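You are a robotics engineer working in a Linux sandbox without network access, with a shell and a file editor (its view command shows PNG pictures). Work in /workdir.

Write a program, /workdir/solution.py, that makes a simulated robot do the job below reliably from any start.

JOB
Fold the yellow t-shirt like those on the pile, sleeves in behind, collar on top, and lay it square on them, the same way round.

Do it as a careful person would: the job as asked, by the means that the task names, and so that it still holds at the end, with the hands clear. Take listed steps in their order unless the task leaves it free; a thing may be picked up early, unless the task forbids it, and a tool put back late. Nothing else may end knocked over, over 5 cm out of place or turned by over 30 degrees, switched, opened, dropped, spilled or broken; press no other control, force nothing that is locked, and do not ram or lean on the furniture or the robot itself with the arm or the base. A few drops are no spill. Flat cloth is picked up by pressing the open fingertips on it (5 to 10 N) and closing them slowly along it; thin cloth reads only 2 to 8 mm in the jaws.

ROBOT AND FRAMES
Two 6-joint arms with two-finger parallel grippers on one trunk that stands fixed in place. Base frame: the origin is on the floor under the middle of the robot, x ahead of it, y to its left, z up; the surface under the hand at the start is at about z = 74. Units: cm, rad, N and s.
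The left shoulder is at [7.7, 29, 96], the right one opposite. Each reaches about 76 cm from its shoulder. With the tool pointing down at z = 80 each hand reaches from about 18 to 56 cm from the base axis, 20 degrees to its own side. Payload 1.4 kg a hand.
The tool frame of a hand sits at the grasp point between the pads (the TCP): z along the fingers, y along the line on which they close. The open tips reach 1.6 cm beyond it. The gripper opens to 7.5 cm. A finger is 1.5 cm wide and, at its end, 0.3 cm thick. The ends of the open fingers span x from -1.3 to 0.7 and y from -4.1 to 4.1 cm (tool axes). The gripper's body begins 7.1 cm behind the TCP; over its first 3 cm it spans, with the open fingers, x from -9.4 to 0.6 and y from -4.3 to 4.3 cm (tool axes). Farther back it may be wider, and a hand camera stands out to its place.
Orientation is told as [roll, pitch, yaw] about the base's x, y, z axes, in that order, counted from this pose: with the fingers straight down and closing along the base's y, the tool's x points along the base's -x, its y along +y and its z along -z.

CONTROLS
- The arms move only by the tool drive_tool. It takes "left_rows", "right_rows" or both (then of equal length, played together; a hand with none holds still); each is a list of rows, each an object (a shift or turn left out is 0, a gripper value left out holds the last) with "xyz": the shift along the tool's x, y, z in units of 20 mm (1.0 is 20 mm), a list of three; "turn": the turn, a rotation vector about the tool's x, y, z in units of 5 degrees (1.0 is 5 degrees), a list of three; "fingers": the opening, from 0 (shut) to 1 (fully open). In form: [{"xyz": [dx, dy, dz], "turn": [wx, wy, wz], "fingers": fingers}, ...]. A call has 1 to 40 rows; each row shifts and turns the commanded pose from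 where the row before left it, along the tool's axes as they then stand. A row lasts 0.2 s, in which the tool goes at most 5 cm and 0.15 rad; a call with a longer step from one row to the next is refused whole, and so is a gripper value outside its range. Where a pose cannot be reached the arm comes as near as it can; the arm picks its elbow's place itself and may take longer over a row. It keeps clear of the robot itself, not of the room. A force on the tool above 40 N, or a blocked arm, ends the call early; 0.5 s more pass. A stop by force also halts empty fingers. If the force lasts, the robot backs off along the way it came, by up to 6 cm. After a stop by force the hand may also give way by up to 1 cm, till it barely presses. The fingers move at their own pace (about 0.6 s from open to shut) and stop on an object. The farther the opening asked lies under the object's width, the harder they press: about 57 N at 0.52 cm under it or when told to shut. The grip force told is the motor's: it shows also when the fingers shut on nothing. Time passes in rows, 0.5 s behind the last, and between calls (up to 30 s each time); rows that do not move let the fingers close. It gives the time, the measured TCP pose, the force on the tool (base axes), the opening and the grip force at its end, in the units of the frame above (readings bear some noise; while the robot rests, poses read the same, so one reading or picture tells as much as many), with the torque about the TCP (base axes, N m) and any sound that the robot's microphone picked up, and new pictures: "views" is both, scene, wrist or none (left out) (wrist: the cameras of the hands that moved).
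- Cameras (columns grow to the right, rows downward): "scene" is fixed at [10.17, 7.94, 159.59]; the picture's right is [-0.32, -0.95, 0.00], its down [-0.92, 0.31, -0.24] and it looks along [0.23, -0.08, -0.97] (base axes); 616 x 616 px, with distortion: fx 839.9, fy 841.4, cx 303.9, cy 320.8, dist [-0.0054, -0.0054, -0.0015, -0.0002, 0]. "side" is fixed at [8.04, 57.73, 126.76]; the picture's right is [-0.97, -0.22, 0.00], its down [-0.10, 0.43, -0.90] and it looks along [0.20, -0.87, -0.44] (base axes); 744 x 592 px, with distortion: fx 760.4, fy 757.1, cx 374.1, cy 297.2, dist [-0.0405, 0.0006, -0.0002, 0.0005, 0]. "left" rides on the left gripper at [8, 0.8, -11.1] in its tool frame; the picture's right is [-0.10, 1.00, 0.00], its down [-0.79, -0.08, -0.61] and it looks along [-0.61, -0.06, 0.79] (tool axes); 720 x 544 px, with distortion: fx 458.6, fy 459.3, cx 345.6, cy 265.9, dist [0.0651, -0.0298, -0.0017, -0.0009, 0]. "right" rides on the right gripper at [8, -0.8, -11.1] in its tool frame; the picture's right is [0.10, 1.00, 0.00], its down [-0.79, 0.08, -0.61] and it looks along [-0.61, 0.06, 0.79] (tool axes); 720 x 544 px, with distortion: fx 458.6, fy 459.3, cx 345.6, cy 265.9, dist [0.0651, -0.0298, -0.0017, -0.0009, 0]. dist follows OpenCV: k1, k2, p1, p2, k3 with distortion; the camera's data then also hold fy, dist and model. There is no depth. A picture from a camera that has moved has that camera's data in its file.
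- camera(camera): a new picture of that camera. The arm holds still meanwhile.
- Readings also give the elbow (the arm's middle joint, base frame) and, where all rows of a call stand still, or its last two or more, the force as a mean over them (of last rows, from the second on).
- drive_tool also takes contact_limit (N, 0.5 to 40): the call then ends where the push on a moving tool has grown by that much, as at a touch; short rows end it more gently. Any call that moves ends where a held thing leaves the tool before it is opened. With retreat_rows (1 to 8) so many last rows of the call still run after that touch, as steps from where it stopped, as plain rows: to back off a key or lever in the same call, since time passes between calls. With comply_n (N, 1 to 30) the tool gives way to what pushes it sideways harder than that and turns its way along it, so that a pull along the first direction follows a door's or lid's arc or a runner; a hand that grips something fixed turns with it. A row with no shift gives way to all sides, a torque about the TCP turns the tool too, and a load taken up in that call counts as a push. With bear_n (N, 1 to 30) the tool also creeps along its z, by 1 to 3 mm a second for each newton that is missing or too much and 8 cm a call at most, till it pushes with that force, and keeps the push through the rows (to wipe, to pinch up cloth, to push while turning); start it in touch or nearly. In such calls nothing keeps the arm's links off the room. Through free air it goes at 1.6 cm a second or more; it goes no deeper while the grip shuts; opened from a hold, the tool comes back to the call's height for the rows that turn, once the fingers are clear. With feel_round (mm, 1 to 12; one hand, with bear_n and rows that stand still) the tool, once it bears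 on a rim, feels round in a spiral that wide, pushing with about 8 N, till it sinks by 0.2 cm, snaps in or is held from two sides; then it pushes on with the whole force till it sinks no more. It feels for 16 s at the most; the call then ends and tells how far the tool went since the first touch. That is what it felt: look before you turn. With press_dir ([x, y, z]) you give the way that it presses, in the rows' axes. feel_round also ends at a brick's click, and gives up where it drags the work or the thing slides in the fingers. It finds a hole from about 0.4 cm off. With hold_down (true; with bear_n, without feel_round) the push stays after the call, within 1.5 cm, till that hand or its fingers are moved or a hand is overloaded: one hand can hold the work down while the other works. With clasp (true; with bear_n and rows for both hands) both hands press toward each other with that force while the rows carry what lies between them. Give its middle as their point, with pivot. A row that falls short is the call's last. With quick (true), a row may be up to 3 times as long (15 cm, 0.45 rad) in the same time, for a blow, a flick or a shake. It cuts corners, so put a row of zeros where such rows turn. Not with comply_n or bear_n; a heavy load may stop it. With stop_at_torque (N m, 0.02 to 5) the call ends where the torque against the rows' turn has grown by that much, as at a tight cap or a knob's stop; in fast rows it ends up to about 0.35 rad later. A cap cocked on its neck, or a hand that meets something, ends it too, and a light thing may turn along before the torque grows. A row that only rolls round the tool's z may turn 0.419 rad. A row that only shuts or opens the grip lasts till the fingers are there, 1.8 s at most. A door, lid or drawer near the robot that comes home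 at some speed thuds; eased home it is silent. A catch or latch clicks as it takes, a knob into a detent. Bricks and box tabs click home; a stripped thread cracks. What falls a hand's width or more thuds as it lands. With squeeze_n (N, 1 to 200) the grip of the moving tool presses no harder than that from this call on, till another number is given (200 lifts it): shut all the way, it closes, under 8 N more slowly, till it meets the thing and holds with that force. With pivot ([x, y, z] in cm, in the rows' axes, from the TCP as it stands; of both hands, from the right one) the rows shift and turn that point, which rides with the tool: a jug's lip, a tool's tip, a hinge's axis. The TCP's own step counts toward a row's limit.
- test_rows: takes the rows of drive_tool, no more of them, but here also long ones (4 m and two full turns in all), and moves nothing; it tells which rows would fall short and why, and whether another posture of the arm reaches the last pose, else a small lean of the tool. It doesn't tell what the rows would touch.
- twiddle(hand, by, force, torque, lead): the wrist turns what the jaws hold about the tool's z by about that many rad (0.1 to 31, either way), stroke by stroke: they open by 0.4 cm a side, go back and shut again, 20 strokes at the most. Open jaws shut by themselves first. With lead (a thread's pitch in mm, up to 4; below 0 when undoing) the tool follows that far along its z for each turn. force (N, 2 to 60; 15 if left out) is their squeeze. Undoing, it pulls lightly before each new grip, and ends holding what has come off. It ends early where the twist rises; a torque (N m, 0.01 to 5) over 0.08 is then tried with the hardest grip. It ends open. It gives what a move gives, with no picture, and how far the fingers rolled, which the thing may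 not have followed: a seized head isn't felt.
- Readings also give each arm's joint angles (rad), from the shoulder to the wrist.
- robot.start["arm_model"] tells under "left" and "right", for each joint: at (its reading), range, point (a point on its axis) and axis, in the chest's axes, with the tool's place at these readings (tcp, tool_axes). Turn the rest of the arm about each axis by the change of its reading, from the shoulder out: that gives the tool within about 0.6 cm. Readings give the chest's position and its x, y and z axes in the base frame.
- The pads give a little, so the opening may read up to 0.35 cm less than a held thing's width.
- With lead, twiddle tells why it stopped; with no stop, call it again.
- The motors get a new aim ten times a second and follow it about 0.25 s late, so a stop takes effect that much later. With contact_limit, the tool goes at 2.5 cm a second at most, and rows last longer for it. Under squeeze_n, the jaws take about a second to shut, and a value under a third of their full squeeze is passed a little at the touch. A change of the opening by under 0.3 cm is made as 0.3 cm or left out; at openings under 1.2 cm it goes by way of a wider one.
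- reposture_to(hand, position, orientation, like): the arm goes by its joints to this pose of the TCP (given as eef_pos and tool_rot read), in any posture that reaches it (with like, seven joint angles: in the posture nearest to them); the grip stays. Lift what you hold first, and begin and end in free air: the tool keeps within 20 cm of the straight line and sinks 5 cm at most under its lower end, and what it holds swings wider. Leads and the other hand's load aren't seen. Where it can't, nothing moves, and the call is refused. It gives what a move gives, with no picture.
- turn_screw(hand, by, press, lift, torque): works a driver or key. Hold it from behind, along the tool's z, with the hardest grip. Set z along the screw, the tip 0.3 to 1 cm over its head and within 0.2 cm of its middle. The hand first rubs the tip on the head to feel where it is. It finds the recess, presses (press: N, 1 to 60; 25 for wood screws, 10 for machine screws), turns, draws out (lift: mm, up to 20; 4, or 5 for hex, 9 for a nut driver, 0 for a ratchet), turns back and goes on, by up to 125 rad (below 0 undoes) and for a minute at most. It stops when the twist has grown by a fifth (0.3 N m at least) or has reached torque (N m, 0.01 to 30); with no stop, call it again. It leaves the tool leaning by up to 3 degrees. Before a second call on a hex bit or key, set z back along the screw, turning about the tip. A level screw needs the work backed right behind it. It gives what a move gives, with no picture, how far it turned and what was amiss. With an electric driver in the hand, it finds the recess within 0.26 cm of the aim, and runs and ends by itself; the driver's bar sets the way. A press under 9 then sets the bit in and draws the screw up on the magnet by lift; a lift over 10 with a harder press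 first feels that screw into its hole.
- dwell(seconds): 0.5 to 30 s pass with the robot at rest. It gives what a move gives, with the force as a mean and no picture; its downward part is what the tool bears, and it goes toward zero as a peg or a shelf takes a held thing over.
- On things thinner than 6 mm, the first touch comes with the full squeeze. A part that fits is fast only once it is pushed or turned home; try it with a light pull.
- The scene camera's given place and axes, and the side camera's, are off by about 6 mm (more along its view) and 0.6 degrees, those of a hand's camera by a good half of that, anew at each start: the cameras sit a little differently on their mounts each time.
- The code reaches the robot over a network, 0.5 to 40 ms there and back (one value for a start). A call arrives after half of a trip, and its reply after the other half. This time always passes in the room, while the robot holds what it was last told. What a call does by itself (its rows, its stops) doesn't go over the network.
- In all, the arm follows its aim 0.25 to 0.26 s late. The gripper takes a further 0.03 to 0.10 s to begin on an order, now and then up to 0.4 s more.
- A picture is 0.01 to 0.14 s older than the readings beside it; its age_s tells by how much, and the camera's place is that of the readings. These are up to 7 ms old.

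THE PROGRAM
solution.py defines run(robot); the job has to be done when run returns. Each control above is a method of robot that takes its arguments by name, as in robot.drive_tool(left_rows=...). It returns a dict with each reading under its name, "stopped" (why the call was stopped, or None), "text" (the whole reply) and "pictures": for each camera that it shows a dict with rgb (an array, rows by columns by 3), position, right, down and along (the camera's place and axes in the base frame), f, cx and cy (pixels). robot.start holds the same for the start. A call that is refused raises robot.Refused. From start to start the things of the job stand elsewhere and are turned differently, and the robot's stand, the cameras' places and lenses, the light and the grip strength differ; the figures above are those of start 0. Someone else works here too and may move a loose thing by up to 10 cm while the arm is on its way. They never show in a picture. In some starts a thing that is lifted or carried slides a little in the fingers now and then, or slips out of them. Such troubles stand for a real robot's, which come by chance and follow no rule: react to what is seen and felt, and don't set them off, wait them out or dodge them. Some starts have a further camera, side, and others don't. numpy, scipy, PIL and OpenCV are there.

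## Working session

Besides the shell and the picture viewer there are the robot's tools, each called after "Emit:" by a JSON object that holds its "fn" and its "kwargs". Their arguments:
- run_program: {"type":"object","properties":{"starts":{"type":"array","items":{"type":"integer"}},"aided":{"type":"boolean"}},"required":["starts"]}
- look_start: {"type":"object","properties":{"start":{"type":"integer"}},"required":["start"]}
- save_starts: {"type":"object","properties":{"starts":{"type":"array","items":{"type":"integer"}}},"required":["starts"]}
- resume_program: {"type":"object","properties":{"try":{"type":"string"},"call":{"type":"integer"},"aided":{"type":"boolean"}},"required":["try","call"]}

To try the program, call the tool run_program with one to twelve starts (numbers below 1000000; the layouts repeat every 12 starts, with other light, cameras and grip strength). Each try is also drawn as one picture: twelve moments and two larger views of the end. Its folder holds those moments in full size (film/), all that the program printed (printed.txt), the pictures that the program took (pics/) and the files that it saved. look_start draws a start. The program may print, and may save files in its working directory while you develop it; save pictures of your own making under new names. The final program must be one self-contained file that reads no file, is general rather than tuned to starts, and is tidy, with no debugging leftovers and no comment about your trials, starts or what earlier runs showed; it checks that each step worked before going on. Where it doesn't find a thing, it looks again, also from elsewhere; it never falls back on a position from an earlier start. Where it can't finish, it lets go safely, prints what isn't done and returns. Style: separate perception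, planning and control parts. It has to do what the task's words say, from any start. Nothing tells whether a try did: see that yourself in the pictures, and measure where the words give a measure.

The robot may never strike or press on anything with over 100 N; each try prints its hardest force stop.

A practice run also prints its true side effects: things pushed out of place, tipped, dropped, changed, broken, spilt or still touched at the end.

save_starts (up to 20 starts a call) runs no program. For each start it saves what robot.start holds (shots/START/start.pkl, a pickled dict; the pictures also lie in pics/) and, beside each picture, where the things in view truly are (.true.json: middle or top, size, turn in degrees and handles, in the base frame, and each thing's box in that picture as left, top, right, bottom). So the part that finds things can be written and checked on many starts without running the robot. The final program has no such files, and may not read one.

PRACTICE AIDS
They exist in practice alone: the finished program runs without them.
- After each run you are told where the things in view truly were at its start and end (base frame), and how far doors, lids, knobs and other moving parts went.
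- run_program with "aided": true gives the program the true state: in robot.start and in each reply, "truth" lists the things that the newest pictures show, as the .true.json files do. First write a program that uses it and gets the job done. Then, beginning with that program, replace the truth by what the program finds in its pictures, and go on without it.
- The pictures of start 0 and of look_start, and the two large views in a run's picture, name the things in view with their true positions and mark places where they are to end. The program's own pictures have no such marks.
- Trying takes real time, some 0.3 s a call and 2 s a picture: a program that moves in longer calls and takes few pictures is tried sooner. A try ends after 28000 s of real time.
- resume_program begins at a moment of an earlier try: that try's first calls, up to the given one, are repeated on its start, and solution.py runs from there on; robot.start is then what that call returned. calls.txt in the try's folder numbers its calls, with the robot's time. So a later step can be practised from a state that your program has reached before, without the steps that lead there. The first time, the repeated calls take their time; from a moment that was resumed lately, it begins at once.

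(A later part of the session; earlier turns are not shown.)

```bash
cd /workdir && cat src/b_cameras.py src/c1_scene.py
```

```text
# ======================================================================================
# Perception: cameras and their calibration
# ======================================================================================

NOTHING, UNKNOWN, TABLE, YELLOW, RED, BLUE = range(6)


def colour_classes(rgb):
    """Sorts pixels by two log ratios: one that a colour cast leaves alone, one taken against the table's."""
    red, green, blue = cv2.split(np.log(cv2.GaussianBlur(rgb.astype(np.float32), (0, 0), 1.0) + 4))
    greenish, warmth = green - red + 0.8 * (green - blue), red - blue
    table = (greenish > 0.2) & (warmth < 0.35)
    warmth -= np.median(warmth[table]) if table.mean() > 0.02 else -0.1
    classes = np.full(greenish.shape, UNKNOWN, np.uint8)
    classes[greenish > 0.17] = TABLE
    classes[(greenish > 0.12) & (warmth > 0.55)] = YELLOW
    classes[greenish < -0.3] = RED
    classes[(greenish < 0.17) & (warmth < -0.2)] = BLUE
    return classes


class View:
    """A picture and its camera; hand_pose is the pose as read of the hand that bears the camera."""

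    def __init__(self, name, picture, hand_pose=None):
        self.name, self.hand_pose = name, hand_pose
        self.rgb = np.asarray(picture["rgb"])
        self.focus = np.array([picture["f"], picture.get("fy", picture["f"])])
        self.centre = np.array([picture["cx"], picture["cy"]])
        self.distortion = np.array(picture.get("dist", np.zeros(5)), float)
        self.given = np.array(picture["position"], float), np.array([picture[key] for key in ("right", "down", "along")])
        self.position, self.axes = self.given
        self.classes = colour_classes(self.rgb)

    def correct(self, twist):
        self.position, self.axes = self.given[0] + twist[3:], self.given[1] @ rotation(twist[:3]).T

    def project(self, points):
        local = (points - self.position) @ self.axes.T
        x, y = np.moveaxis(local[..., :2] / np.maximum(local[..., 2:], 1e-3), -1, 0)
        k1, k2, p1, p2, k3 = self.distortion
        r2 = np.minimum(x * x + y * y, 1.5)
        gain = 1 + r2 * (k1 + r2 * (k2 + r2 * k3))
        bent = np.stack([x * gain + 2 * p1 * x * y + p2 * (r2 + 2 * x * x),
                         y * gain + 2 * p2 * x * y + p1 * (r2 + 2 * y * y)], -1)
        return np.where((r2 < 1.5)[..., None], bent * self.focus + self.centre, -1e3)

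    def from_above(self, grid, height):
        """Colour classes and log brightness as they lie on a level plane at that height."""
        pixels = self.project(above(grid.points(), height)).astype(np.float32)
        shrink = grid.step * self.focus[0] * abs(self.axes[2, 2]) / (self.position[2] - TABLE_Z - height)
        shade = cv2.GaussianBlur(self.rgb.mean(-1, dtype=np.float32), (0, 0), max(0.6, 0.5 * shrink))
        return (cv2.remap(self.classes, pixels, None, cv2.INTER_NEAREST, borderValue=NOTHING),
                cv2.remap(np.log(shade + 10), pixels, None, cv2.INTER_LINEAR, borderMode=cv2.BORDER_REPLICATE))


def fine_pattern(shade, cells):
    """Creases, seams and weave, without the light's slow changes."""
    return np.tanh(8 * (shade - cv2.GaussianBlur(shade, (0, 0), cells)))


class Calibration:
    """Finds the joints' offsets and the cameras' true places from features that several views share."""

    HAND_SPREAD = np.array([0.02, 0.02, 0.02, 0.06, 0.03, 0.05] + [0.006] * 3 + [0.22] * 3)
    FIXED_SPREAD = np.array([0.007] * 3 + [0.4] * 3)
    PLAY = np.array([0.004, 0.004, 0.004, 0.012, 0.012, 0.015])     # of each joint, anew in each view

    def __init__(self, arms):
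        self.arms = arms
        self.errors = {"left": np.zeros(12), "right": np.zeros(12), "scene": np.zeros(6)}

    def error_at(self, hand, tip, axes):
        twist = self.errors[hand][:6] @ self.arms[hand].twists(tip, axes)
        return twist[3:], rotation(twist[:3])

    def true_pose(self, hand, tip, axes):
        """The pose that a hand has where it reads so."""
        shift, turn = self.error_at(hand, tip, axes)
        return tip + shift, turn @ axes

    def read_pose(self, hand, tip, axes):
        """What a hand reads where it has that pose."""
        read = tip, axes
        for _ in range(3):
            shift, turn = self.error_at(hand, *read)
            read = tip - shift, turn.T @ axes
        return read

    def effects(self, view):
        """The camera's turn and shift for each error."""
        if view.hand_pose is None:
            return np.eye(6)
        tip, axes = view.hand_pose
        joints = self.arms[view.name].twists(tip, axes)
        joints[:, 3:] += np.cross(joints[:, :3], view.given[0] - tip)
        return np.vstack([joints, np.kron(np.eye(2), axes.T)])

    def apply(self, view):
        view.correct(self.errors[view.name] @ self.effects(view))
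        return view

    @staticmethod
    def features(view, centre):
        grid, height = Grid.around(centre, 16, 0.07), 2.0
        classes, shade = view.from_above(grid, height)
        picture = (127 + 127 * fine_pattern(shade, 12)).astype(np.uint8)
        usable = grid.grow(classes == YELLOW, 0.4) & ~grid.grow(grid.grow(classes <= UNKNOWN, -0.2), 0.5)
        found, looks = cv2.SIFT_create(700, contrastThreshold=0.02).detectAndCompute(picture, usable.astype(np.uint8))
        if len(found) < 20:
            return None
        rays = unit(above(grid.place([point.pt[::-1] for point in found]), height) - view.position)
        return rays @ view.axes.T, looks, np.radians([point.angle for point in found])

    @staticmethod
    def shared(first, second):
        """Rays (in each camera's axes) to the features that two views have in common."""
        pairs = cv2.BFMatcher().knnMatch(first[1], second[1], k=2)
        pairs = np.array([(best.queryIdx, best.trainIdx) for best, other in pairs
                          if best.distance < 0.8 * other.distance], int).reshape(-1, 2)
        pairs = pairs[np.abs(wrap(first[2][pairs[:, 0]] - second[2][pairs[:, 1]])) < 0.5]
        if len(pairs) < 12:
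            return None
        rays = first[0][pairs[:, 0]], second[0][pairs[:, 1]]
        fits = cv2.findEssentialMat(*(ray[:, :2] / ray[:, 2:] for ray in rays), np.eye(3), cv2.RANSAC, 0.999, 0.0025)[1]
        if fits is None or fits.sum() < 12:
            return None
        keep = np.flatnonzero(fits)
        keep = keep[::math.ceil(len(keep) / 40)]
        return rays[0][keep], rays[1][keep]

    def fit(self, views, centre):
        """Adjusts to views of the shirt lying about centre; returns the names of the views that took part."""
        features = [self.features(view, centre) for view in views]
        links = [(i, j, self.shared(features[i], features[j])) for i in range(len(views)) for j in range(i)
                 if features[i] and features[j]]
        links = [link for link in links if link[2]]
        if not links:
            return []
        owners = [np.concatenate([np.full(len(link[2][0]), link[k]) for link in links]) for k in (0, 1)]
        rays = [np.concatenate([link[2][k] @ views[link[k]].given[1] for link in links]) for k in (0, 1)]
        first = {"left": 0, "right": 12, "scene": 24}
        spread = np.r_[self.HAND_SPREAD, self.HAND_SPREAD, self.FIXED_SPREAD, np.tile(self.PLAY, len(views))]
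        effects = np.zeros((len(views), len(spread), 6))
        for i, view in enumerate(views):
            own = self.effects(view)
            effects[i, first[view.name]:first[view.name] + len(own)] = own
            if view.hand_pose is not None:
                effects[i, 30 + 6 * i:36 + 6 * i] = own[:6]
        places = np.array([view.given[0] for view in views])

        def misfit(scaled, width):
            twists = (scaled * spread) @ effects
            turns, moved = rotation(twists[:, :3]), places + twists[:, 3:]
            a, b = (np.einsum("nij,nj->ni", turns[owners[k]], rays[k]) for k in (0, 1))
            base = moved[owners[1]] - moved[owners[0]]
            normals = np.cross(base, a), np.cross(base, b)
            miss = 500 * (normals[0] * b).sum(-1) / np.hypot(length(normals[0]), length(normals[1]))
            return np.r_[np.sign(miss) * width * np.sqrt(np.log1p((miss / width) ** 2)), scaled]

        scaled = np.zeros(len(spread))
        for width in (20.0, 3.0, 0.8):
            scaled = optimize.least_squares(misfit, scaled, args=(width,), max_nfev=8).x
        self.errors = {name: (scaled * spread)[first[name]:first[name] + len(self.errors[name])] for name in first}
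        for view, twist in zip(views, (scaled * spread) @ effects):
            view.correct(twist)
        return [views[i].name for i in np.unique(owners)]


# ======================================================================================
# Perception: the table and what lies on it
# ======================================================================================

class Room:
    """Where the table is bare, and how high the arms have to keep over each place."""

    GRID = Grid((-10, -90), (110, 90), 1.0)
    THINGS, WALL = 9.0, 70.0

    def __init__(self):
        self.seen = np.zeros((2,) + self.GRID.shape, bool)      # as bare table, as shirt
        self.pile = None
        self.margin = self.heights = None

    def add(self, view):
        classes = view.from_above(self.GRID, 0.0)[0]
        steep = unit(view.position - above(self.GRID.points(), 0.0))[..., 2] > 0.4
        self.seen |= [ndimage.binary_opening(classes == kind) & steep for kind in (TABLE, YELLOW)]

    def update(self):
        points = self.GRID.points()
        free = largest_part(self.seen.any(0))
        table = self.GRID.hull(points[free & self.seen[0]])
        free = ndimage.binary_closing(free, iterations=2) & table
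        home = length(np.abs(points) - [6, 30]) < 32
        things = self.GRID.grow(table, -2.0) & ~free
        heights = np.where(self.GRID.hull(points[table | home]), self.THINGS * things, self.WALL)
        if self.pile is not None:
            heights[self.GRID.fill(self.pile.corners(3.0))] = self.pile.height
            free &= ~self.GRID.fill(self.pile.corners(1.0))
        self.heights = TABLE_Z + ndimage.maximum_filter(heights, 5)
        self.margin = self.GRID.depth(free)

    def height(self, points):
        return self.GRID.read(self.heights, points)

    def clearance(self, points):
        """How far inside the bare table points lie."""
        return self.GRID.read(self.margin, points)


class TopView:
    """The shirt as seen from straight above, pieced together from views."""

    def __init__(self, grid, height):
        self.grid, self.height = grid, height
        self.classes = np.zeros(grid.shape, np.uint8)
        self.pattern = np.zeros(grid.shape, np.float32)
        self.colours = np.zeros(grid.shape + (3,), np.uint8)  # DEV

    def add(self, view):
        """Fills in what is not yet known."""
        classes, shade = view.from_above(self.grid, self.height)
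        hidden = self.grid.grow(self.grid.grow(classes <= UNKNOWN, -0.45), 0.9)
        cloth = (classes == YELLOW).astype(np.float32)
        cells = 0.8 / self.grid.step
        level = cv2.GaussianBlur(shade * cloth, (0, 0), cells) / (cv2.GaussianBlur(cloth, (0, 0), cells) + 1e-4)
        new = ~self.known & ~hidden
        self.classes[new] = classes[new]
        self.pattern[new] = (np.tanh(8 * (shade - level)) * cloth)[new]
        self.colours[new] = cv2.remap(view.rgb, view.project(above(self.grid.points(), self.height)).astype(np.float32), None, cv2.INTER_LINEAR)[new]  # DEV
        return self

    @property
    def known(self):
        return self.classes != NOTHING

    def shirt_mask(self):
        """The shirt with its print."""
        yellow = largest_part(ndimage.binary_opening(self.classes == YELLOW, iterations=2))
        printed = ndimage.binary_propagation(self.grid.grow(yellow, 0.3) & (self.classes == BLUE), mask=self.classes == BLUE)
        if yellow.any():
            yellow |= printed & self.grid.hull(self.grid.outline(yellow))
        return ndimage.binary_fill_holes(self.grid.grow(self.grid.grow(yellow, 0.3), -0.3) | yellow)

    def blind_spots(self):
        """Places where the shirt runs on out of sight, the widest gap first."""
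        cloth = self.shirt_mask()
        labels, count = ndimage.label(self.grid.grow(cloth, 0.8) & ~cloth & ~self.known)
        parts = sorted((np.argwhere(labels == label + 1) for label in range(count)), key=len, reverse=True)
        return [self.grid.place(part[length(part - part.mean(0)).argmin()])
                for part in parts if len(part) * self.grid.step ** 2 > 1.0]

    def finish(self):
        """Measures the shirt, once all views are in."""
        self.cloth = self.shirt_mask()
        if self.grid.area(self.cloth) < 60:
            raise Trouble("the shirt is not in sight")
        self.area, self.depth = self.grid.area(self.cloth), self.grid.depth(self.cloth)
        self.outline = self.grid.outline(self.cloth)
        self.edge = resample(self.outline, 130)
        self.points = self.grid.place(np.argwhere(self.cloth))
        self.centre = self.points.mean(0)
        printed = np.argwhere((self.depth > 0.4) & (self.classes == BLUE))
        self.print_at = self.grid.place(printed.mean(0)) if len(printed) * self.grid.step ** 2 > 3 else None
        return self

    def marks(self):
        """Layers by which views are matched: the cloth's edge and the pattern on it."""
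        cloth, known = (self.classes == YELLOW).astype(np.float32), self.known.astype(np.float32)
        cells = 0.8 / self.grid.step
        edge = cloth - cv2.GaussianBlur(cloth, (0, 0), cells) / (cv2.GaussianBlur(known, (0, 0), cells) + 1e-4)
        return np.dstack([edge * known, 0.3 * self.pattern])

    def offset(self, view, centre, radius, reach):
        """The shift that lays the view on this one about centre, and how well they then agree (0 to 1)."""
        step = self.grid.step
        rim, half = int(reach / step), int(radius / step)
        first = np.round(self.grid.cells(centre)).astype(int) - half
        other = TopView(Grid(self.grid.place(first), self.grid.place(first + 2 * half), step), self.height).add(view)
        pad = half + rim
        window = tuple(slice(low + pad - rim, low + pad + 2 * half + rim) for low in first)
        layers = np.pad(np.dstack([self.marks(), self.known]), ((pad, pad), (pad, pad), (0, 0)))[window]
        marks, known, other_marks = layers[..., :2], layers[..., 2], other.marks()

        def slide(wide, narrow):
            return cv2.matchTemplate(np.ascontiguousarray(wide, np.float32), narrow.astype(np.float32), cv2.TM_CCORR)

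        energy = slide((marks ** 2).sum(-1), other.known) + slide(known, (other_marks ** 2).sum(-1))
        agreement = 2 * slide(marks, other_marks) / (energy + 0.3 / step ** 2)
        shifts = (np.moveaxis(np.indices(agreement.shape), 0, -1) - rim) * step
        best = np.unravel_index((agreement - 0.1 * (length(shifts) / reach) ** 2).argmax(), agreement.shape)
        return shifts[best], float(agreement[best])
```

```bash
cd /workdir && cat src/c2_shirt.py
```

```text
# ======================================================================================
# Perception: how the shirt lies
# ======================================================================================

def resample(polygon, count):
    closed = np.vstack([polygon, polygon[:1]])
    along = np.r_[0, np.cumsum(length(np.diff(closed, axis=0)))]
    steps = np.linspace(0, along[-1], count, endpoint=False)
    return np.stack([np.interp(steps, along, coordinate) for coordinate in closed.T], -1)


class Shirt:
    """The flat t-shirt: u runs from the hem to the collar, v to the side."""

    HEM, ARMPIT, CUFF, SHOULDER, COLLAR = np.array([(0, 14.1), (21, 14.1), (26.5, 22.4), (33.4, 12.9), (37.7, 5.1)])
    HALF = np.array([HEM, ARMPIT, (19.6, 17.5), CUFF, SHOULDER, (36.6, 6.0), COLLAR, (36.7, 2.0)])
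    OUTLINE = np.vstack([HALF, HALF[::-1] * [1, -1]])
    MIDDLE, CHEST = np.array([(19.0, 0), (27.0, 0)])
    GRID = Grid((-45, -65), (85, 65), 0.25)
    DEPTH = GRID.depth(GRID.fill(OUTLINE))
    EDGE = resample(OUTLINE, 110)


@dataclass
class Layout:
    """The shirt's pose on the table, and its folds in their order.

    A fold is a line in the shirt's frame: the heading of its normal, and its distance from the shirt's middle."""
    middle: np.ndarray
    turn: float
    folds: np.ndarray
    misfit: float = 0.0

    @property
    def axis(self):
        return direction(self.turn)

    def to_table(self, points):
        offset = np.asarray(points) - Shirt.MIDDLE
        return self.middle + offset[..., :1] * self.axis + offset[..., 1:] * left_of(self.axis)

    def to_shirt(self, points):
        return Shirt.MIDDLE + (np.asarray(points) - self.middle) @ np.array([self.axis, left_of(self.axis)]).T

    @staticmethod
    def beyond(fold, points):
        return (points - Shirt.MIDDLE) @ direction(fold[0]) - fold[1]

    def place(self, points):
        """Where points of the shirt lie on the table."""
        for fold in self.folds:
            points = points - 2 * np.maximum(self.beyond(fold, points), 0)[..., None] * direction(fold[0])
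        return self.to_table(points)

    def depth(self, points):
        """How far inside the folded shirt's outline points on the table lie."""
        def inside(local, folds):
            if not len(folds):
                return Shirt.GRID.sample(Shirt.DEPTH, local)
            beyond = self.beyond(folds[-1], local)
            mirrored = local - 2 * beyond[..., None] * direction(folds[-1][0])
            return np.minimum(np.maximum(inside(local, folds[:-1]), inside(mirrored, folds[:-1])), -beyond)
        return inside(self.to_shirt(points), self.folds)

    def fitted(self, top):
        """The nearest layout that matches the outline in a top view."""
        def layout(values):
            return Layout(values[:2], values[2], values[3:].reshape(-1, 2))

        def misses(values):
            trial = layout(values)
            return np.r_[trial.depth(top.edge), np.minimum(top.grid.sample(top.depth, trial.place(Shirt.EDGE)), 0)]

        first = np.r_[self.middle, self.turn, np.ravel(self.folds)]
        scale = np.r_[1, 1, 0.05, np.tile([0.05, 1], len(self.folds))]
        result = optimize.least_squares(misses, first, x_scale=scale, loss="soft_l1", f_scale=0.7, max_nfev=25)
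        found = layout(result.x)
        found.misfit = math.sqrt(2 * result.cost / len(top.edge))
        return found


class Recogniser:
    """Explains the shirt's outline as that of a shirt that lies flat or is folded over once."""

    PATCH = Grid((-33, -33), (33, 33), 1.0)
    TURNS = np.radians(np.arange(0, 360, 10))

    def __init__(self):
        self.folds = [np.zeros((0, 2))] + [np.array([[angle, offset]]) for offset in (1.5, 5, 8.5, 12, 15.5)
                                           for angle in np.radians(np.arange(0, 360, 15))]
        points, self.centres, shapes = self.PATCH.points().reshape(-1, 2), [], []
        for folds in self.folds:
            layout = Layout(np.zeros(2), 0.0, folds)
            self.centres.append(points[layout.depth(points) > 0].mean(0))
            shapes.append(layout.depth(points + self.centres[-1]) > 0)
        self.shapes = np.array(shapes, np.float32)

    def layout(self, top):
        points = self.PATCH.points().reshape(-1, 2)
        frames = [np.array([direction(turn), left_of(direction(turn))]) for turn in self.TURNS]
        seen = np.array([top.grid.read(top.cloth, top.centre + points @ frame) for frame in frames], np.float32)
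        common = seen @ self.shapes.T
        overlap = common / (seen.sum(1)[:, None] + self.shapes.sum(1) - common)
        picks = [np.unravel_index(index, overlap.shape) for index in (-overlap).argsort(None)[:14]]
        picks.append((overlap[:, 0].argmax(), 0))
        layouts = [Layout(top.centre - self.centres[j] @ frames[i], self.TURNS[i], self.folds[j]).fitted(top)
                   for i, j in picks]
        return min(layouts, key=lambda layout: layout.misfit + 0.1 * len(layout.folds) + self.stray_print(layout, top))

    @staticmethod
    def stray_print(layout, top):
        """A penalty where the print shows far from the chest."""
        if top.print_at is None:
            return 0.0
        return 0.1 * max(0.0, length(layout.place(Shirt.CHEST) - top.print_at) - 5)
```

```bash
cd /workdir && cat src/d_motion.py src/f_control.py src/g_skills.py
```

```text
# ======================================================================================
# Planning: arm motions
# ======================================================================================

@dataclass
class Goal:
    """Where the fingertips are to go. The tool's axes are given, or left to the planner."""
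    tip: np.ndarray
    axes: np.ndarray = None
    yaw: float = None        # yaw and lean are wished for, where axes is not given
    lean: np.ndarray = None
    fingers: float = None


@dataclass
class Pinch:
    """A hold on the cloth's edge: one finger stands on the cloth at place, the other sweeps the edge toward it."""
    place: np.ndarray
    outward: np.ndarray
    opening: float = 3.8
    height: float = 0.3
    lean: tuple = (0.0, 0.0)

    @property
    def middle(self):
        return self.place + self.outward * self.opening / 2


class MotionPlanner:
    """Chooses the tool's orientation along given fingertip paths, clear of joint stops, robot and room."""

    PLINTH = np.array([16.6, 44.0, 88.0])     # front, side and top of the beam that bears the arms
    NODE_SPACING = 6.0
    POSTURES = np.radians(np.array([(yaw, out, across) for yaw in range(-105, 106, 15)
                                    for out in range(-36, 101, 8) for across in (-28, -14, 0, 14, 28)], float))

    PINCHES = np.radians(np.array([(yaw, lean) for yaw in range(-110, 111, 10) for lean in range(-42, 49, 6)], float))
    CAMERA = np.array([8.0, 0.0, -12.7])      # from the fingertips, in tool axes
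    SIGHT = np.array([-0.37, 0.0, 0.93])      # through the middle of the picture's free half
    APART = 3.5

    def __init__(self, arms, room):
        self.arms, self.room = arms, room
        steps = (self.POSTURES[:, None] - self.POSTURES[None]).astype(np.float32)
        self.change = (steps ** 2).sum(-1)

    def violation(self, hand, tip, axes, other_balls=None, reserve=0.8):
        """How far (about cm) poses go beyond what is safe; 0 where they are fine."""
        arm, radius = self.arms[hand], ArmModel.BALLS[:, 4]
        joints, spare, balls = arm.solve(tip, axes)
        beyond = np.abs(balls) - self.PLINTH
        beyond[..., 0] = balls[..., 0] - self.PLINTH[0]
        plinth = length(np.maximum(beyond, 0)) + np.minimum(beyond.max(-1), 0) - radius
        hand_balls = balls[..., ArmModel.HAND, :]
        column = np.hypot(arm.distance(hand_balls), np.maximum(hand_balls[..., 2] - 108, 0)) - radius[ArmModel.HAND]
        pole = length(hand_balls[..., :2]) - radius[ArmModel.HAND]
        body = balls[..., ArmModel.BODY, :]
        ground = self.room.height(body)
        gaps = [20 * (arm.joint_room(joints) - 0.11), spare - reserve, plinth.min(-1) - 2.5, column.min(-1) - 10.0,
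                pole.min(-1) - 8.0, (body[..., 2] - radius[ArmModel.BODY] - ground).min(-1) - 2.0]
        if other_balls is not None:
            apart = length(balls[..., :, None, :] - other_balls[..., None, :, :]) - radius - radius[:, None]
            gaps.append(apart.min((-1, -2)) - self.APART)
        return sum(np.maximum(-gap, 0) for gap in gaps)

    def balls(self, hand, tip, axes):
        return self.arms[hand].solve(np.asarray(tip, float), axes)[2]

    def posture_of(self, hand, tip, axes):
        bearing = self.arms[hand].bearing(tip)
        yaw, lean = yaw_and_lean(axes)
        return np.array([wrap(yaw - bearing), lean @ direction(bearing), lean @ left_of(direction(bearing))])

    def axes_of(self, hand, tip, postures):
        bearing = self.arms[hand].bearing(tip)
        out = direction(bearing)
        return tool_axes(bearing + postures[..., 0], postures[..., 1:2] * out + postures[..., 2:3] * left_of(out))

    def viewpoint(self, hand, target, distance, posture, other_pose):
        """A safe pose, near that posture, from which the hand's camera sees target beside the fingers."""
        axes = self.axes_of(hand, target, self.POSTURES)
        stretch = np.array([0.8, 1.0, 1.25, 1.55])[:, None]
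        tips = target - axes @ self.CAMERA - distance * stretch[..., None] * (axes @ self.SIGHT)
        axes = np.broadcast_to(axes, tips.shape + (3,))
        cost = ((self.POSTURES - posture) ** 2 @ [0.4, 1, 1] + 2 * (stretch - 1) ** 2
                + 5 * np.maximum(TABLE_Z + TRAVEL - tips[..., 2], 0)
                + 5 * self.violation(hand, tips, axes, self.balls(OTHER[hand], *other_pose)))
        best = np.unravel_index(cost.argmin(), cost.shape)
        return Goal(tips[best], axes[best], fingers=1.0)

    def pinch_options(self, hand, pinch):
        """Axes with both fingertips level, their cost and their balls, the best first."""
        tip = above(pinch.middle, pinch.height)
        yaw = self.PINCHES[:, 0] + self.arms[hand].bearing(tip)
        lean = self.PINCHES[:, 1:] * direction(yaw)
        axes = tool_axes(yaw, lean)
        cost = (0.08 * self.PINCHES[:, 0] ** 2 + length(lean - pinch.lean) ** 2
                + 1.5 * (direction(yaw) @ pinch.outward) ** 2 + 5 * self.violation(hand, tip, axes, reserve=2.5))
        order = cost.argsort()
        return axes[order], cost[order], self.balls(hand, tip, axes[order])

    def pinch_axes(self, pinches):
        """Tool axes for pinches (hand: Pinch) that are made together, and the cost of that choice."""
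        options = {hand: self.pinch_options(hand, pinch) for hand, pinch in pinches.items()}
        if len(options) == 1:
            (hand, (axes, cost, _)), = options.items()
            return {hand: axes[0]}, cost[0]
        (left, left_cost, left_balls), (right, right_cost, right_balls) = (
            [part[:90] for part in options[hand]] for hand in HANDS)
        radius = ArmModel.BALLS[:, 4]
        apart = cdist(left_balls.reshape(-1, 3), right_balls.reshape(-1, 3)).reshape(len(left), len(radius), -1, len(radius))
        apart = (apart - radius - radius[:, None, None]).min((1, 3))
        cost = left_cost[:, None] + right_cost + 5 * np.maximum(self.APART + 0.5 - apart, 0)
        i, j = np.unravel_index(cost.argmin(), cost.shape)
        return {"left": left[i], "right": right[j]}, cost[i, j]

    def orient(self, hand, nodes, other_balls):
        """Axes for each node, by dynamic programming over a grid of postures."""
        options, back, total = [], [], np.zeros(1)
        for i, node in enumerate(nodes):
            if node.axes is None:
                postures = self.POSTURES
                axes = self.axes_of(hand, node.tip, postures)
                cost = postures ** 2 @ [0.05, 0.25, 0.5]
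                if node.yaw is not None:
                    cost += 0.8 * wrap(postures[:, 0] + self.arms[hand].bearing(node.tip) - node.yaw) ** 2
                if node.lean is not None:
                    cost += 2.0 * ((axes[:, :2, 2] - unit(node.lean) * math.sin(length(node.lean))) ** 2).sum(-1)
                alone = self.violation(hand, node.tip, axes)
                cost += 5 * alone
                if other_balls is not None:
                    near = alone < alone.min() + 1.0
                    cost[near] += 5 * (self.violation(hand, node.tip, axes[near], other_balls[i]) - alone[near])
                    cost[~near] += 50
            else:
                postures, axes, cost = self.posture_of(hand, node.tip, node.axes)[None], node.axes[None], 0.0
            if options:
                before = options[-1][0]
                change = self.change if len(before) == len(postures) > 1 else \
                    ((postures[:, None] - before[None]) ** 2).sum(-1)
                through = 4 * change + total.astype(np.float32)
                back.append(through.argmin(1))
                total = through.min(1) + cost
            options.append((postures, axes))
        picks = [int(total.argmin())]
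        for step in reversed(back):
            picks.append(step[picks[-1]])
        return np.array([axes[pick] for (_, axes), pick in zip(options, reversed(picks))])

    def plan(self, poses, goals):
        """Paths from poses (hand: tip, axes) through goals (hand: list of Goal), both hands in step.

        Returns tips and axes by hand, the node at which each goal is met, and the worst violation."""
        nodes = {hand: [Goal(*poses[hand])] for hand in goals}
        ends = []
        for leg in zip(*goals.values()):
            count = max(length(goal.tip - nodes[hand][-1].tip) for hand, goal in zip(goals, leg)) / self.NODE_SPACING
            count = max(1, math.ceil(count))
            for hand, goal in zip(goals, leg):
                last = nodes[hand][-1]
                steady = last.axes is not None and goal.axes is not None and np.abs(last.axes - goal.axes).max() < 0.1
                nodes[hand] += [Goal(last.tip + (goal.tip - last.tip) * i / count, goal.axes if steady else None,
                                     goal.yaw, goal.lean) for i in range(1, count)] + [goal]
            ends.append(len(nodes[hand]) - 1)
        count = ends[-1] + 1
        tips = {hand: np.array([node.tip for node in nodes[hand]], float) for hand in goals}
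        balls = {hand: np.repeat(self.balls(hand, *poses[hand])[None], count, 0) for hand in HANDS if hand not in goals}
        axes = {}

        def worst(hand):
            return self.violation(hand, tips[hand], axes[hand], balls[OTHER[hand]])[1:].max()

        for hand in list(goals) * len(goals):
            if hand not in axes or worst(hand) > 0:
                axes[hand] = self.orient(hand, nodes[hand], balls.get(OTHER[hand]))
                balls[hand] = self.balls(hand, tips[hand], axes[hand])
        return tips, axes, ends, max(worst(hand) for hand in goals)


# ======================================================================================
# Control: the arms
# ======================================================================================

class Arms:
    """Drives the two arms by fingertip poses and keeps track of what they were last told."""

    MAX_ROWS = 40
    MAX_TURN = 0.135

    def __init__(self, robot, planner, calibration):
        self.robot, self.planner, self.calibration = robot, planner, calibration
        self.reading = dict(robot.start)
        self.sent = {hand: self.read_pose(hand) for hand in HANDS}      # in the robot's own figures
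        self.told = {}                                                  # the same, corrected
        self.recalibrate()

    def recalibrate(self, hands=HANDS):
        self.told.update({hand: self.calibration.true_pose(hand, *self.sent[hand]) for hand in hands})

    def read_pose(self, hand):
        """Fingertip position and tool axes as read."""
        axes = Rotation.from_euler("xyz", self.reading[hand + "_tool_rot"]).as_matrix() @ FINGERS_DOWN
        return np.array(self.reading[hand + "_eef_pos"]) + TIP * axes[:, 2], axes

    def pose(self, hand):
        return self.calibration.true_pose(hand, *self.read_pose(hand))

    def tip(self, hand):
        return self.pose(hand)[0]

    def opening(self, hand):
        return self.reading[hand + "_gripper_width"]

    def force(self, hand):
        return np.array(self.reading[hand + "_wrist_force"])

    def rows(self, hand, track):
        """Rows that follow a track, and the pose that they end in as the robot counts."""
        tip, axes = self.sent[hand]
        rows = []
        for *pose, fingers in track:
            next_tip, next_axes = self.calibration.read_pose(hand, *pose)
            shift = axes.T @ ((next_tip - TIP * next_axes[:, 2]) - (tip - TIP * axes[:, 2]))
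            rows.append({"xyz": (shift / 2).round(4).tolist(),
                         "turn": (rotation_vector(axes.T @ next_axes) / math.radians(5)).round(4).tolist()})
            if fingers is not None:
                rows[-1]["fingers"] = float(fingers)
            tip, axes = next_tip, next_axes
        return rows, (tip, axes)

    def play(self, tracks, **options):
        """Plays tracks (hand: a tip, axes and fingers for each row). Returns whether a touch ended them."""
        count = len(next(iter(tracks.values())))
        for first in range(0, count, self.MAX_ROWS):
            rows = {hand: self.rows(hand, track[first:first + self.MAX_ROWS]) for hand, track in tracks.items()}
            reply = self.robot.drive_tool(**{hand + "_rows": rows[hand][0] for hand in rows}, **options)
            self.reading.update(reply)
            stopped = reply["stopped"] or next((text for key, text in reply.items() if "out of reach" in key), "")
            touched = "contact_limit" in options and "as much as was asked" in stopped
            for hand, (_, end) in rows.items():
                if touched:
                    (tip, axes), way = self.sent[hand], unit(end[0] - self.sent[hand][0])
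                    self.sent[hand] = tip + way * (way @ (self.read_pose(hand)[0] - tip)), axes
                else:
                    self.sent[hand] = self.read_pose(hand) if stopped else self.without_drift(hand, *end)
                    if "bear_n" in options:
                        self.sent[hand][0][2] = self.read_pose(hand)[0][2]
            self.recalibrate(rows)
            trace(self, reply, rows)  # DEV
            if touched:
                return True
            if stopped:
                raise Trouble("a move ended early: " + str(stopped))
        return False

    def without_drift(self, hand, sent_tip, sent_axes):
        """In free air the tool rests near its command; what lies beyond that is an error in our books."""
        if length(self.force(hand)) > 6.0:
            return sent_tip, sent_axes
        tip, axes = self.read_pose(hand)
        shift, turn = tip - sent_tip, rotation_vector(axes @ sent_axes.T)
        return (sent_tip + unit(shift) * max(0.0, length(shift) - 0.7),
                rotation(unit(turn) * max(0.0, length(turn) - 0.035)) @ sent_axes)

    def move(self, goals, speed=4.0, tolerance=2.0, **options):
        """Moves through goals (hand: Goal or list of them) at so many cm a row."""
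        goals = {hand: list(way) if isinstance(way, (list, tuple)) else [way] for hand, way in goals.items()}
        tips, axes, ends, violation = self.planner.plan(self.told, goals)
        if violation > 0: log("  violation", round(violation, 2))  # DEV
        if violation > tolerance:
            raise Trouble("no safe way for the arms")
        turns = {hand: rotation_vector(np.swapaxes(axes[hand][:-1], 1, 2) @ axes[hand][1:]) for hand in goals}
        spans = np.max([np.maximum(length(np.diff(tips[hand], axis=0)) / speed, length(turns[hand]) / self.MAX_TURN)
                        for hand in goals], 0)
        clock = np.r_[0, np.cumsum(spans + 1e-6)]
        tracks = {hand: [] for hand in goals}
        for leg, (first, last) in enumerate(zip([0] + ends, ends)):
            moments = np.linspace(clock[first], clock[last], math.ceil(clock[last] - clock[first]) + 1)[1:]
            for place in np.interp(moments, clock, np.arange(len(clock))):
                node = min(int(place), last - 1)
                part = place - node
                for hand in goals:
                    tracks[hand].append((tips[hand][node] * (1 - part) + tips[hand][node + 1] * part,
                                         axes[hand][node] @ rotation(turns[hand][node] * part),
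                                         goals[hand][leg].fingers))
        return self.play(tracks, **options)

    def shift(self, shifts, speed=2.0, fingers=None, **options):
        """Moves hands straight by shifts (hand: vector) without turning them."""
        count = max(1, math.ceil(max(length(np.asarray(shift, float)) for shift in shifts.values()) / speed))
        return self.play({hand: [(self.told[hand][0] + np.asarray(shift) * i / count, self.told[hand][1],
                                  fingers and fingers[hand])
                                 for i in range(1, count + 1)] for hand, shift in shifts.items()}, **options)

    def settle(self, hands):
        self.shift({hand: np.zeros(3) for hand in hands})

    def view(self, camera):
        reply = self.robot.camera(camera=camera)
        self.reading["truth"] = reply.get("truth", [])  # DEV
        return self.calibration.apply(View(camera, reply["pictures"][camera],
                                           self.read_pose(camera) if camera in HANDS else None))


# ======================================================================================
# Control: looking
# ======================================================================================

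class Eyes:
    """Moves the cameras to where they can see, and hands their views to perception."""

    AREA = Grid((8, -62), (92, 76), 0.15)
    STEEP = (0.0, -0.3, 0.0)
    FILL_POSTURES = (STEEP, (1.2, -0.1, 0.25), (-1.2, -0.1, -0.25), STEEP)
    CALIBRATION_POSTURES = ((-1.4, 0.0, 0.3, 42), (-0.7, 0.5, -0.3, 28), (0.0, -0.2, 0.0, 42),
                            (0.7, 0.5, 0.3, 28), (1.4, 0.0, -0.3, 42))

    def __init__(self, arms, room):
        self.arms, self.room, self.planner = arms, room, arms.planner

    def rise(self, hand):
        tip = self.arms.told[hand][0]
        return Goal(np.r_[tip[:2], max(tip[2], TABLE_Z + TRAVEL)], fingers=1.0)

    def park(self, hands=HANDS):
        """Takes hands aside, out of the scene camera's and each other's way."""
        goals = {hand: Goal(np.array([28.0, 44 * SIDE[hand], TABLE_Z + 26]), yaw=-0.6 * SIDE[hand]) for hand in hands}
        goals = {hand: [self.rise(hand), goal] for hand, goal in goals.items()
                 if length(goal.tip - self.arms.told[hand][0]) > 2}
        if goals:
            self.arms.move(goals)

    def look(self, hand, target, distance=40.0, posture=STEEP):
        self.park([OTHER[hand]])
        goal = self.planner.viewpoint(hand, target, distance, posture, self.arms.told[OTHER[hand]])
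        self.arms.move({hand: [self.rise(hand), goal]})
        self.arms.settle([hand])
        return self.arms.view(hand)

    def nearer_hand(self, point):
        return min(HANDS, key=lambda hand: self.planner.arms[hand].distance(point))

    def survey(self, height=0.6):
        """The whole shirt from above."""
        self.park()
        top = TopView(self.AREA, height).add(self.arms.view("scene"))
        for posture in self.FILL_POSTURES:
            spots = top.blind_spots()
            if not spots:
                break
            spot = spots[0]
            view = self.look(self.nearer_hand(spot), above(spot, 0), posture=posture)
            shift, agreement = top.offset(view, spot, 14, 3.0)
            log("  fill", spot, shift, round(agreement, 2))  # DEV
            if agreement > 0.2:
                view.position = view.position + np.r_[shift, 0]
            top.add(view)
        top.finish()
        dump(self.arms, top)  # DEV
        return top

    def calibrate(self, centre):
        """Views the shirt from many sides, to learn the cameras' and the joints' errors and the table's extent."""
        self.park()
        views = [self.arms.view("scene")]
        for hand in HANDS:
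            for *posture, distance in self.CALIBRATION_POSTURES:
                try:
                    views.append(self.look(hand, above(centre, 2), distance, posture))
                except Trouble:
                    log("  skipped a view")  # DEV
                    continue
        used = self.arms.calibration.fit(views, centre)
        log("  used", used, {k: np.r_[np.degrees(e[:-3]), e[-3:]] for k, e in self.arms.calibration.errors.items()})  # DEV
        self.arms.recalibrate()
        return views


# ======================================================================================
# Control: handling cloth
# ======================================================================================

class Hands:
    """Takes, carries and lays cloth."""

    HOVER = 4.5

    def __init__(self, arms, eyes):
        self.arms, self.eyes, self.planner = arms, eyes, arms.planner

    def aim(self, top, pinches):
        """Brings the hands over their pinches; returns what close views add to each place."""
        axes, cost = self.planner.pinch_axes(pinches)
        log("  pinch", {h: (p.place, np.degrees(yaw_and_lean(axes[h])[0]).round(), np.degrees(yaw_and_lean(axes[h])[1])) for h, p in pinches.items()}, round(cost, 2))  # DEV
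        self.eyes.park([hand for hand in HANDS if hand not in pinches])
        self.arms.move({hand: [self.eyes.rise(hand), Goal(above(pinch.middle, max(TRAVEL, pinch.height + 6)), fingers=1.0),
                               Goal(above(pinch.middle, pinch.height + self.HOVER), axes[hand])]
                        for hand, pinch in pinches.items()})
        self.arms.settle(pinches)
        corrections = {}
        for hand, pinch in pinches.items():
            shift, agreement = top.offset(self.arms.view(hand), pinch.place, 9, 2.5)
            log("  close", hand, shift, round(agreement, 2))  # DEV
            corrections[hand] = -shift * (0.6 if agreement > 0.3 and axes[hand][2, 2] < -0.9 else 0.0)
        return corrections

    def pinch(self, top, pinches, press=6.0, steps=5):
        corrections, sweeps, shifts = self.aim(top, pinches), {}, {}
        for hand, pinch in pinches.items():
            closing = unit(self.arms.told[hand][1][:2, 1])
            sweeps[hand] = -closing * np.sign(closing @ pinch.outward) * pinch.opening / 2
            shifts[hand] = np.r_[pinch.place - sweeps[hand] + corrections[hand] - self.arms.tip(hand)[:2], -2.0]
        self.arms.shift(shifts, speed=0.8, fingers={hand: pinch.opening / JAW for hand, pinch in pinches.items()})
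        for hand, pinch in pinches.items():
            tip, axes = self.arms.told[hand]
            wait = [(tip, axes, None)] * math.ceil(4 + (tip[2] - TABLE_Z) / 0.32)
            shut = [(tip + np.r_[sweeps[hand], 0] * part, axes, pinch.opening / JAW * (1 - part))
                    for part in np.linspace(0, 1, steps + 1)[1:]]
            self.arms.play({hand: wait + shut}, bear_n=press, press_dir=(axes.T @ -UP).tolist())

    def release(self, hands, opening=2.5):
        self.arms.shift({hand: np.zeros(3) for hand in hands}, fingers=dict.fromkeys(hands, opening / JAW))
        self.arms.shift({hand: 5 * UP for hand in hands}, speed=1.5)
```

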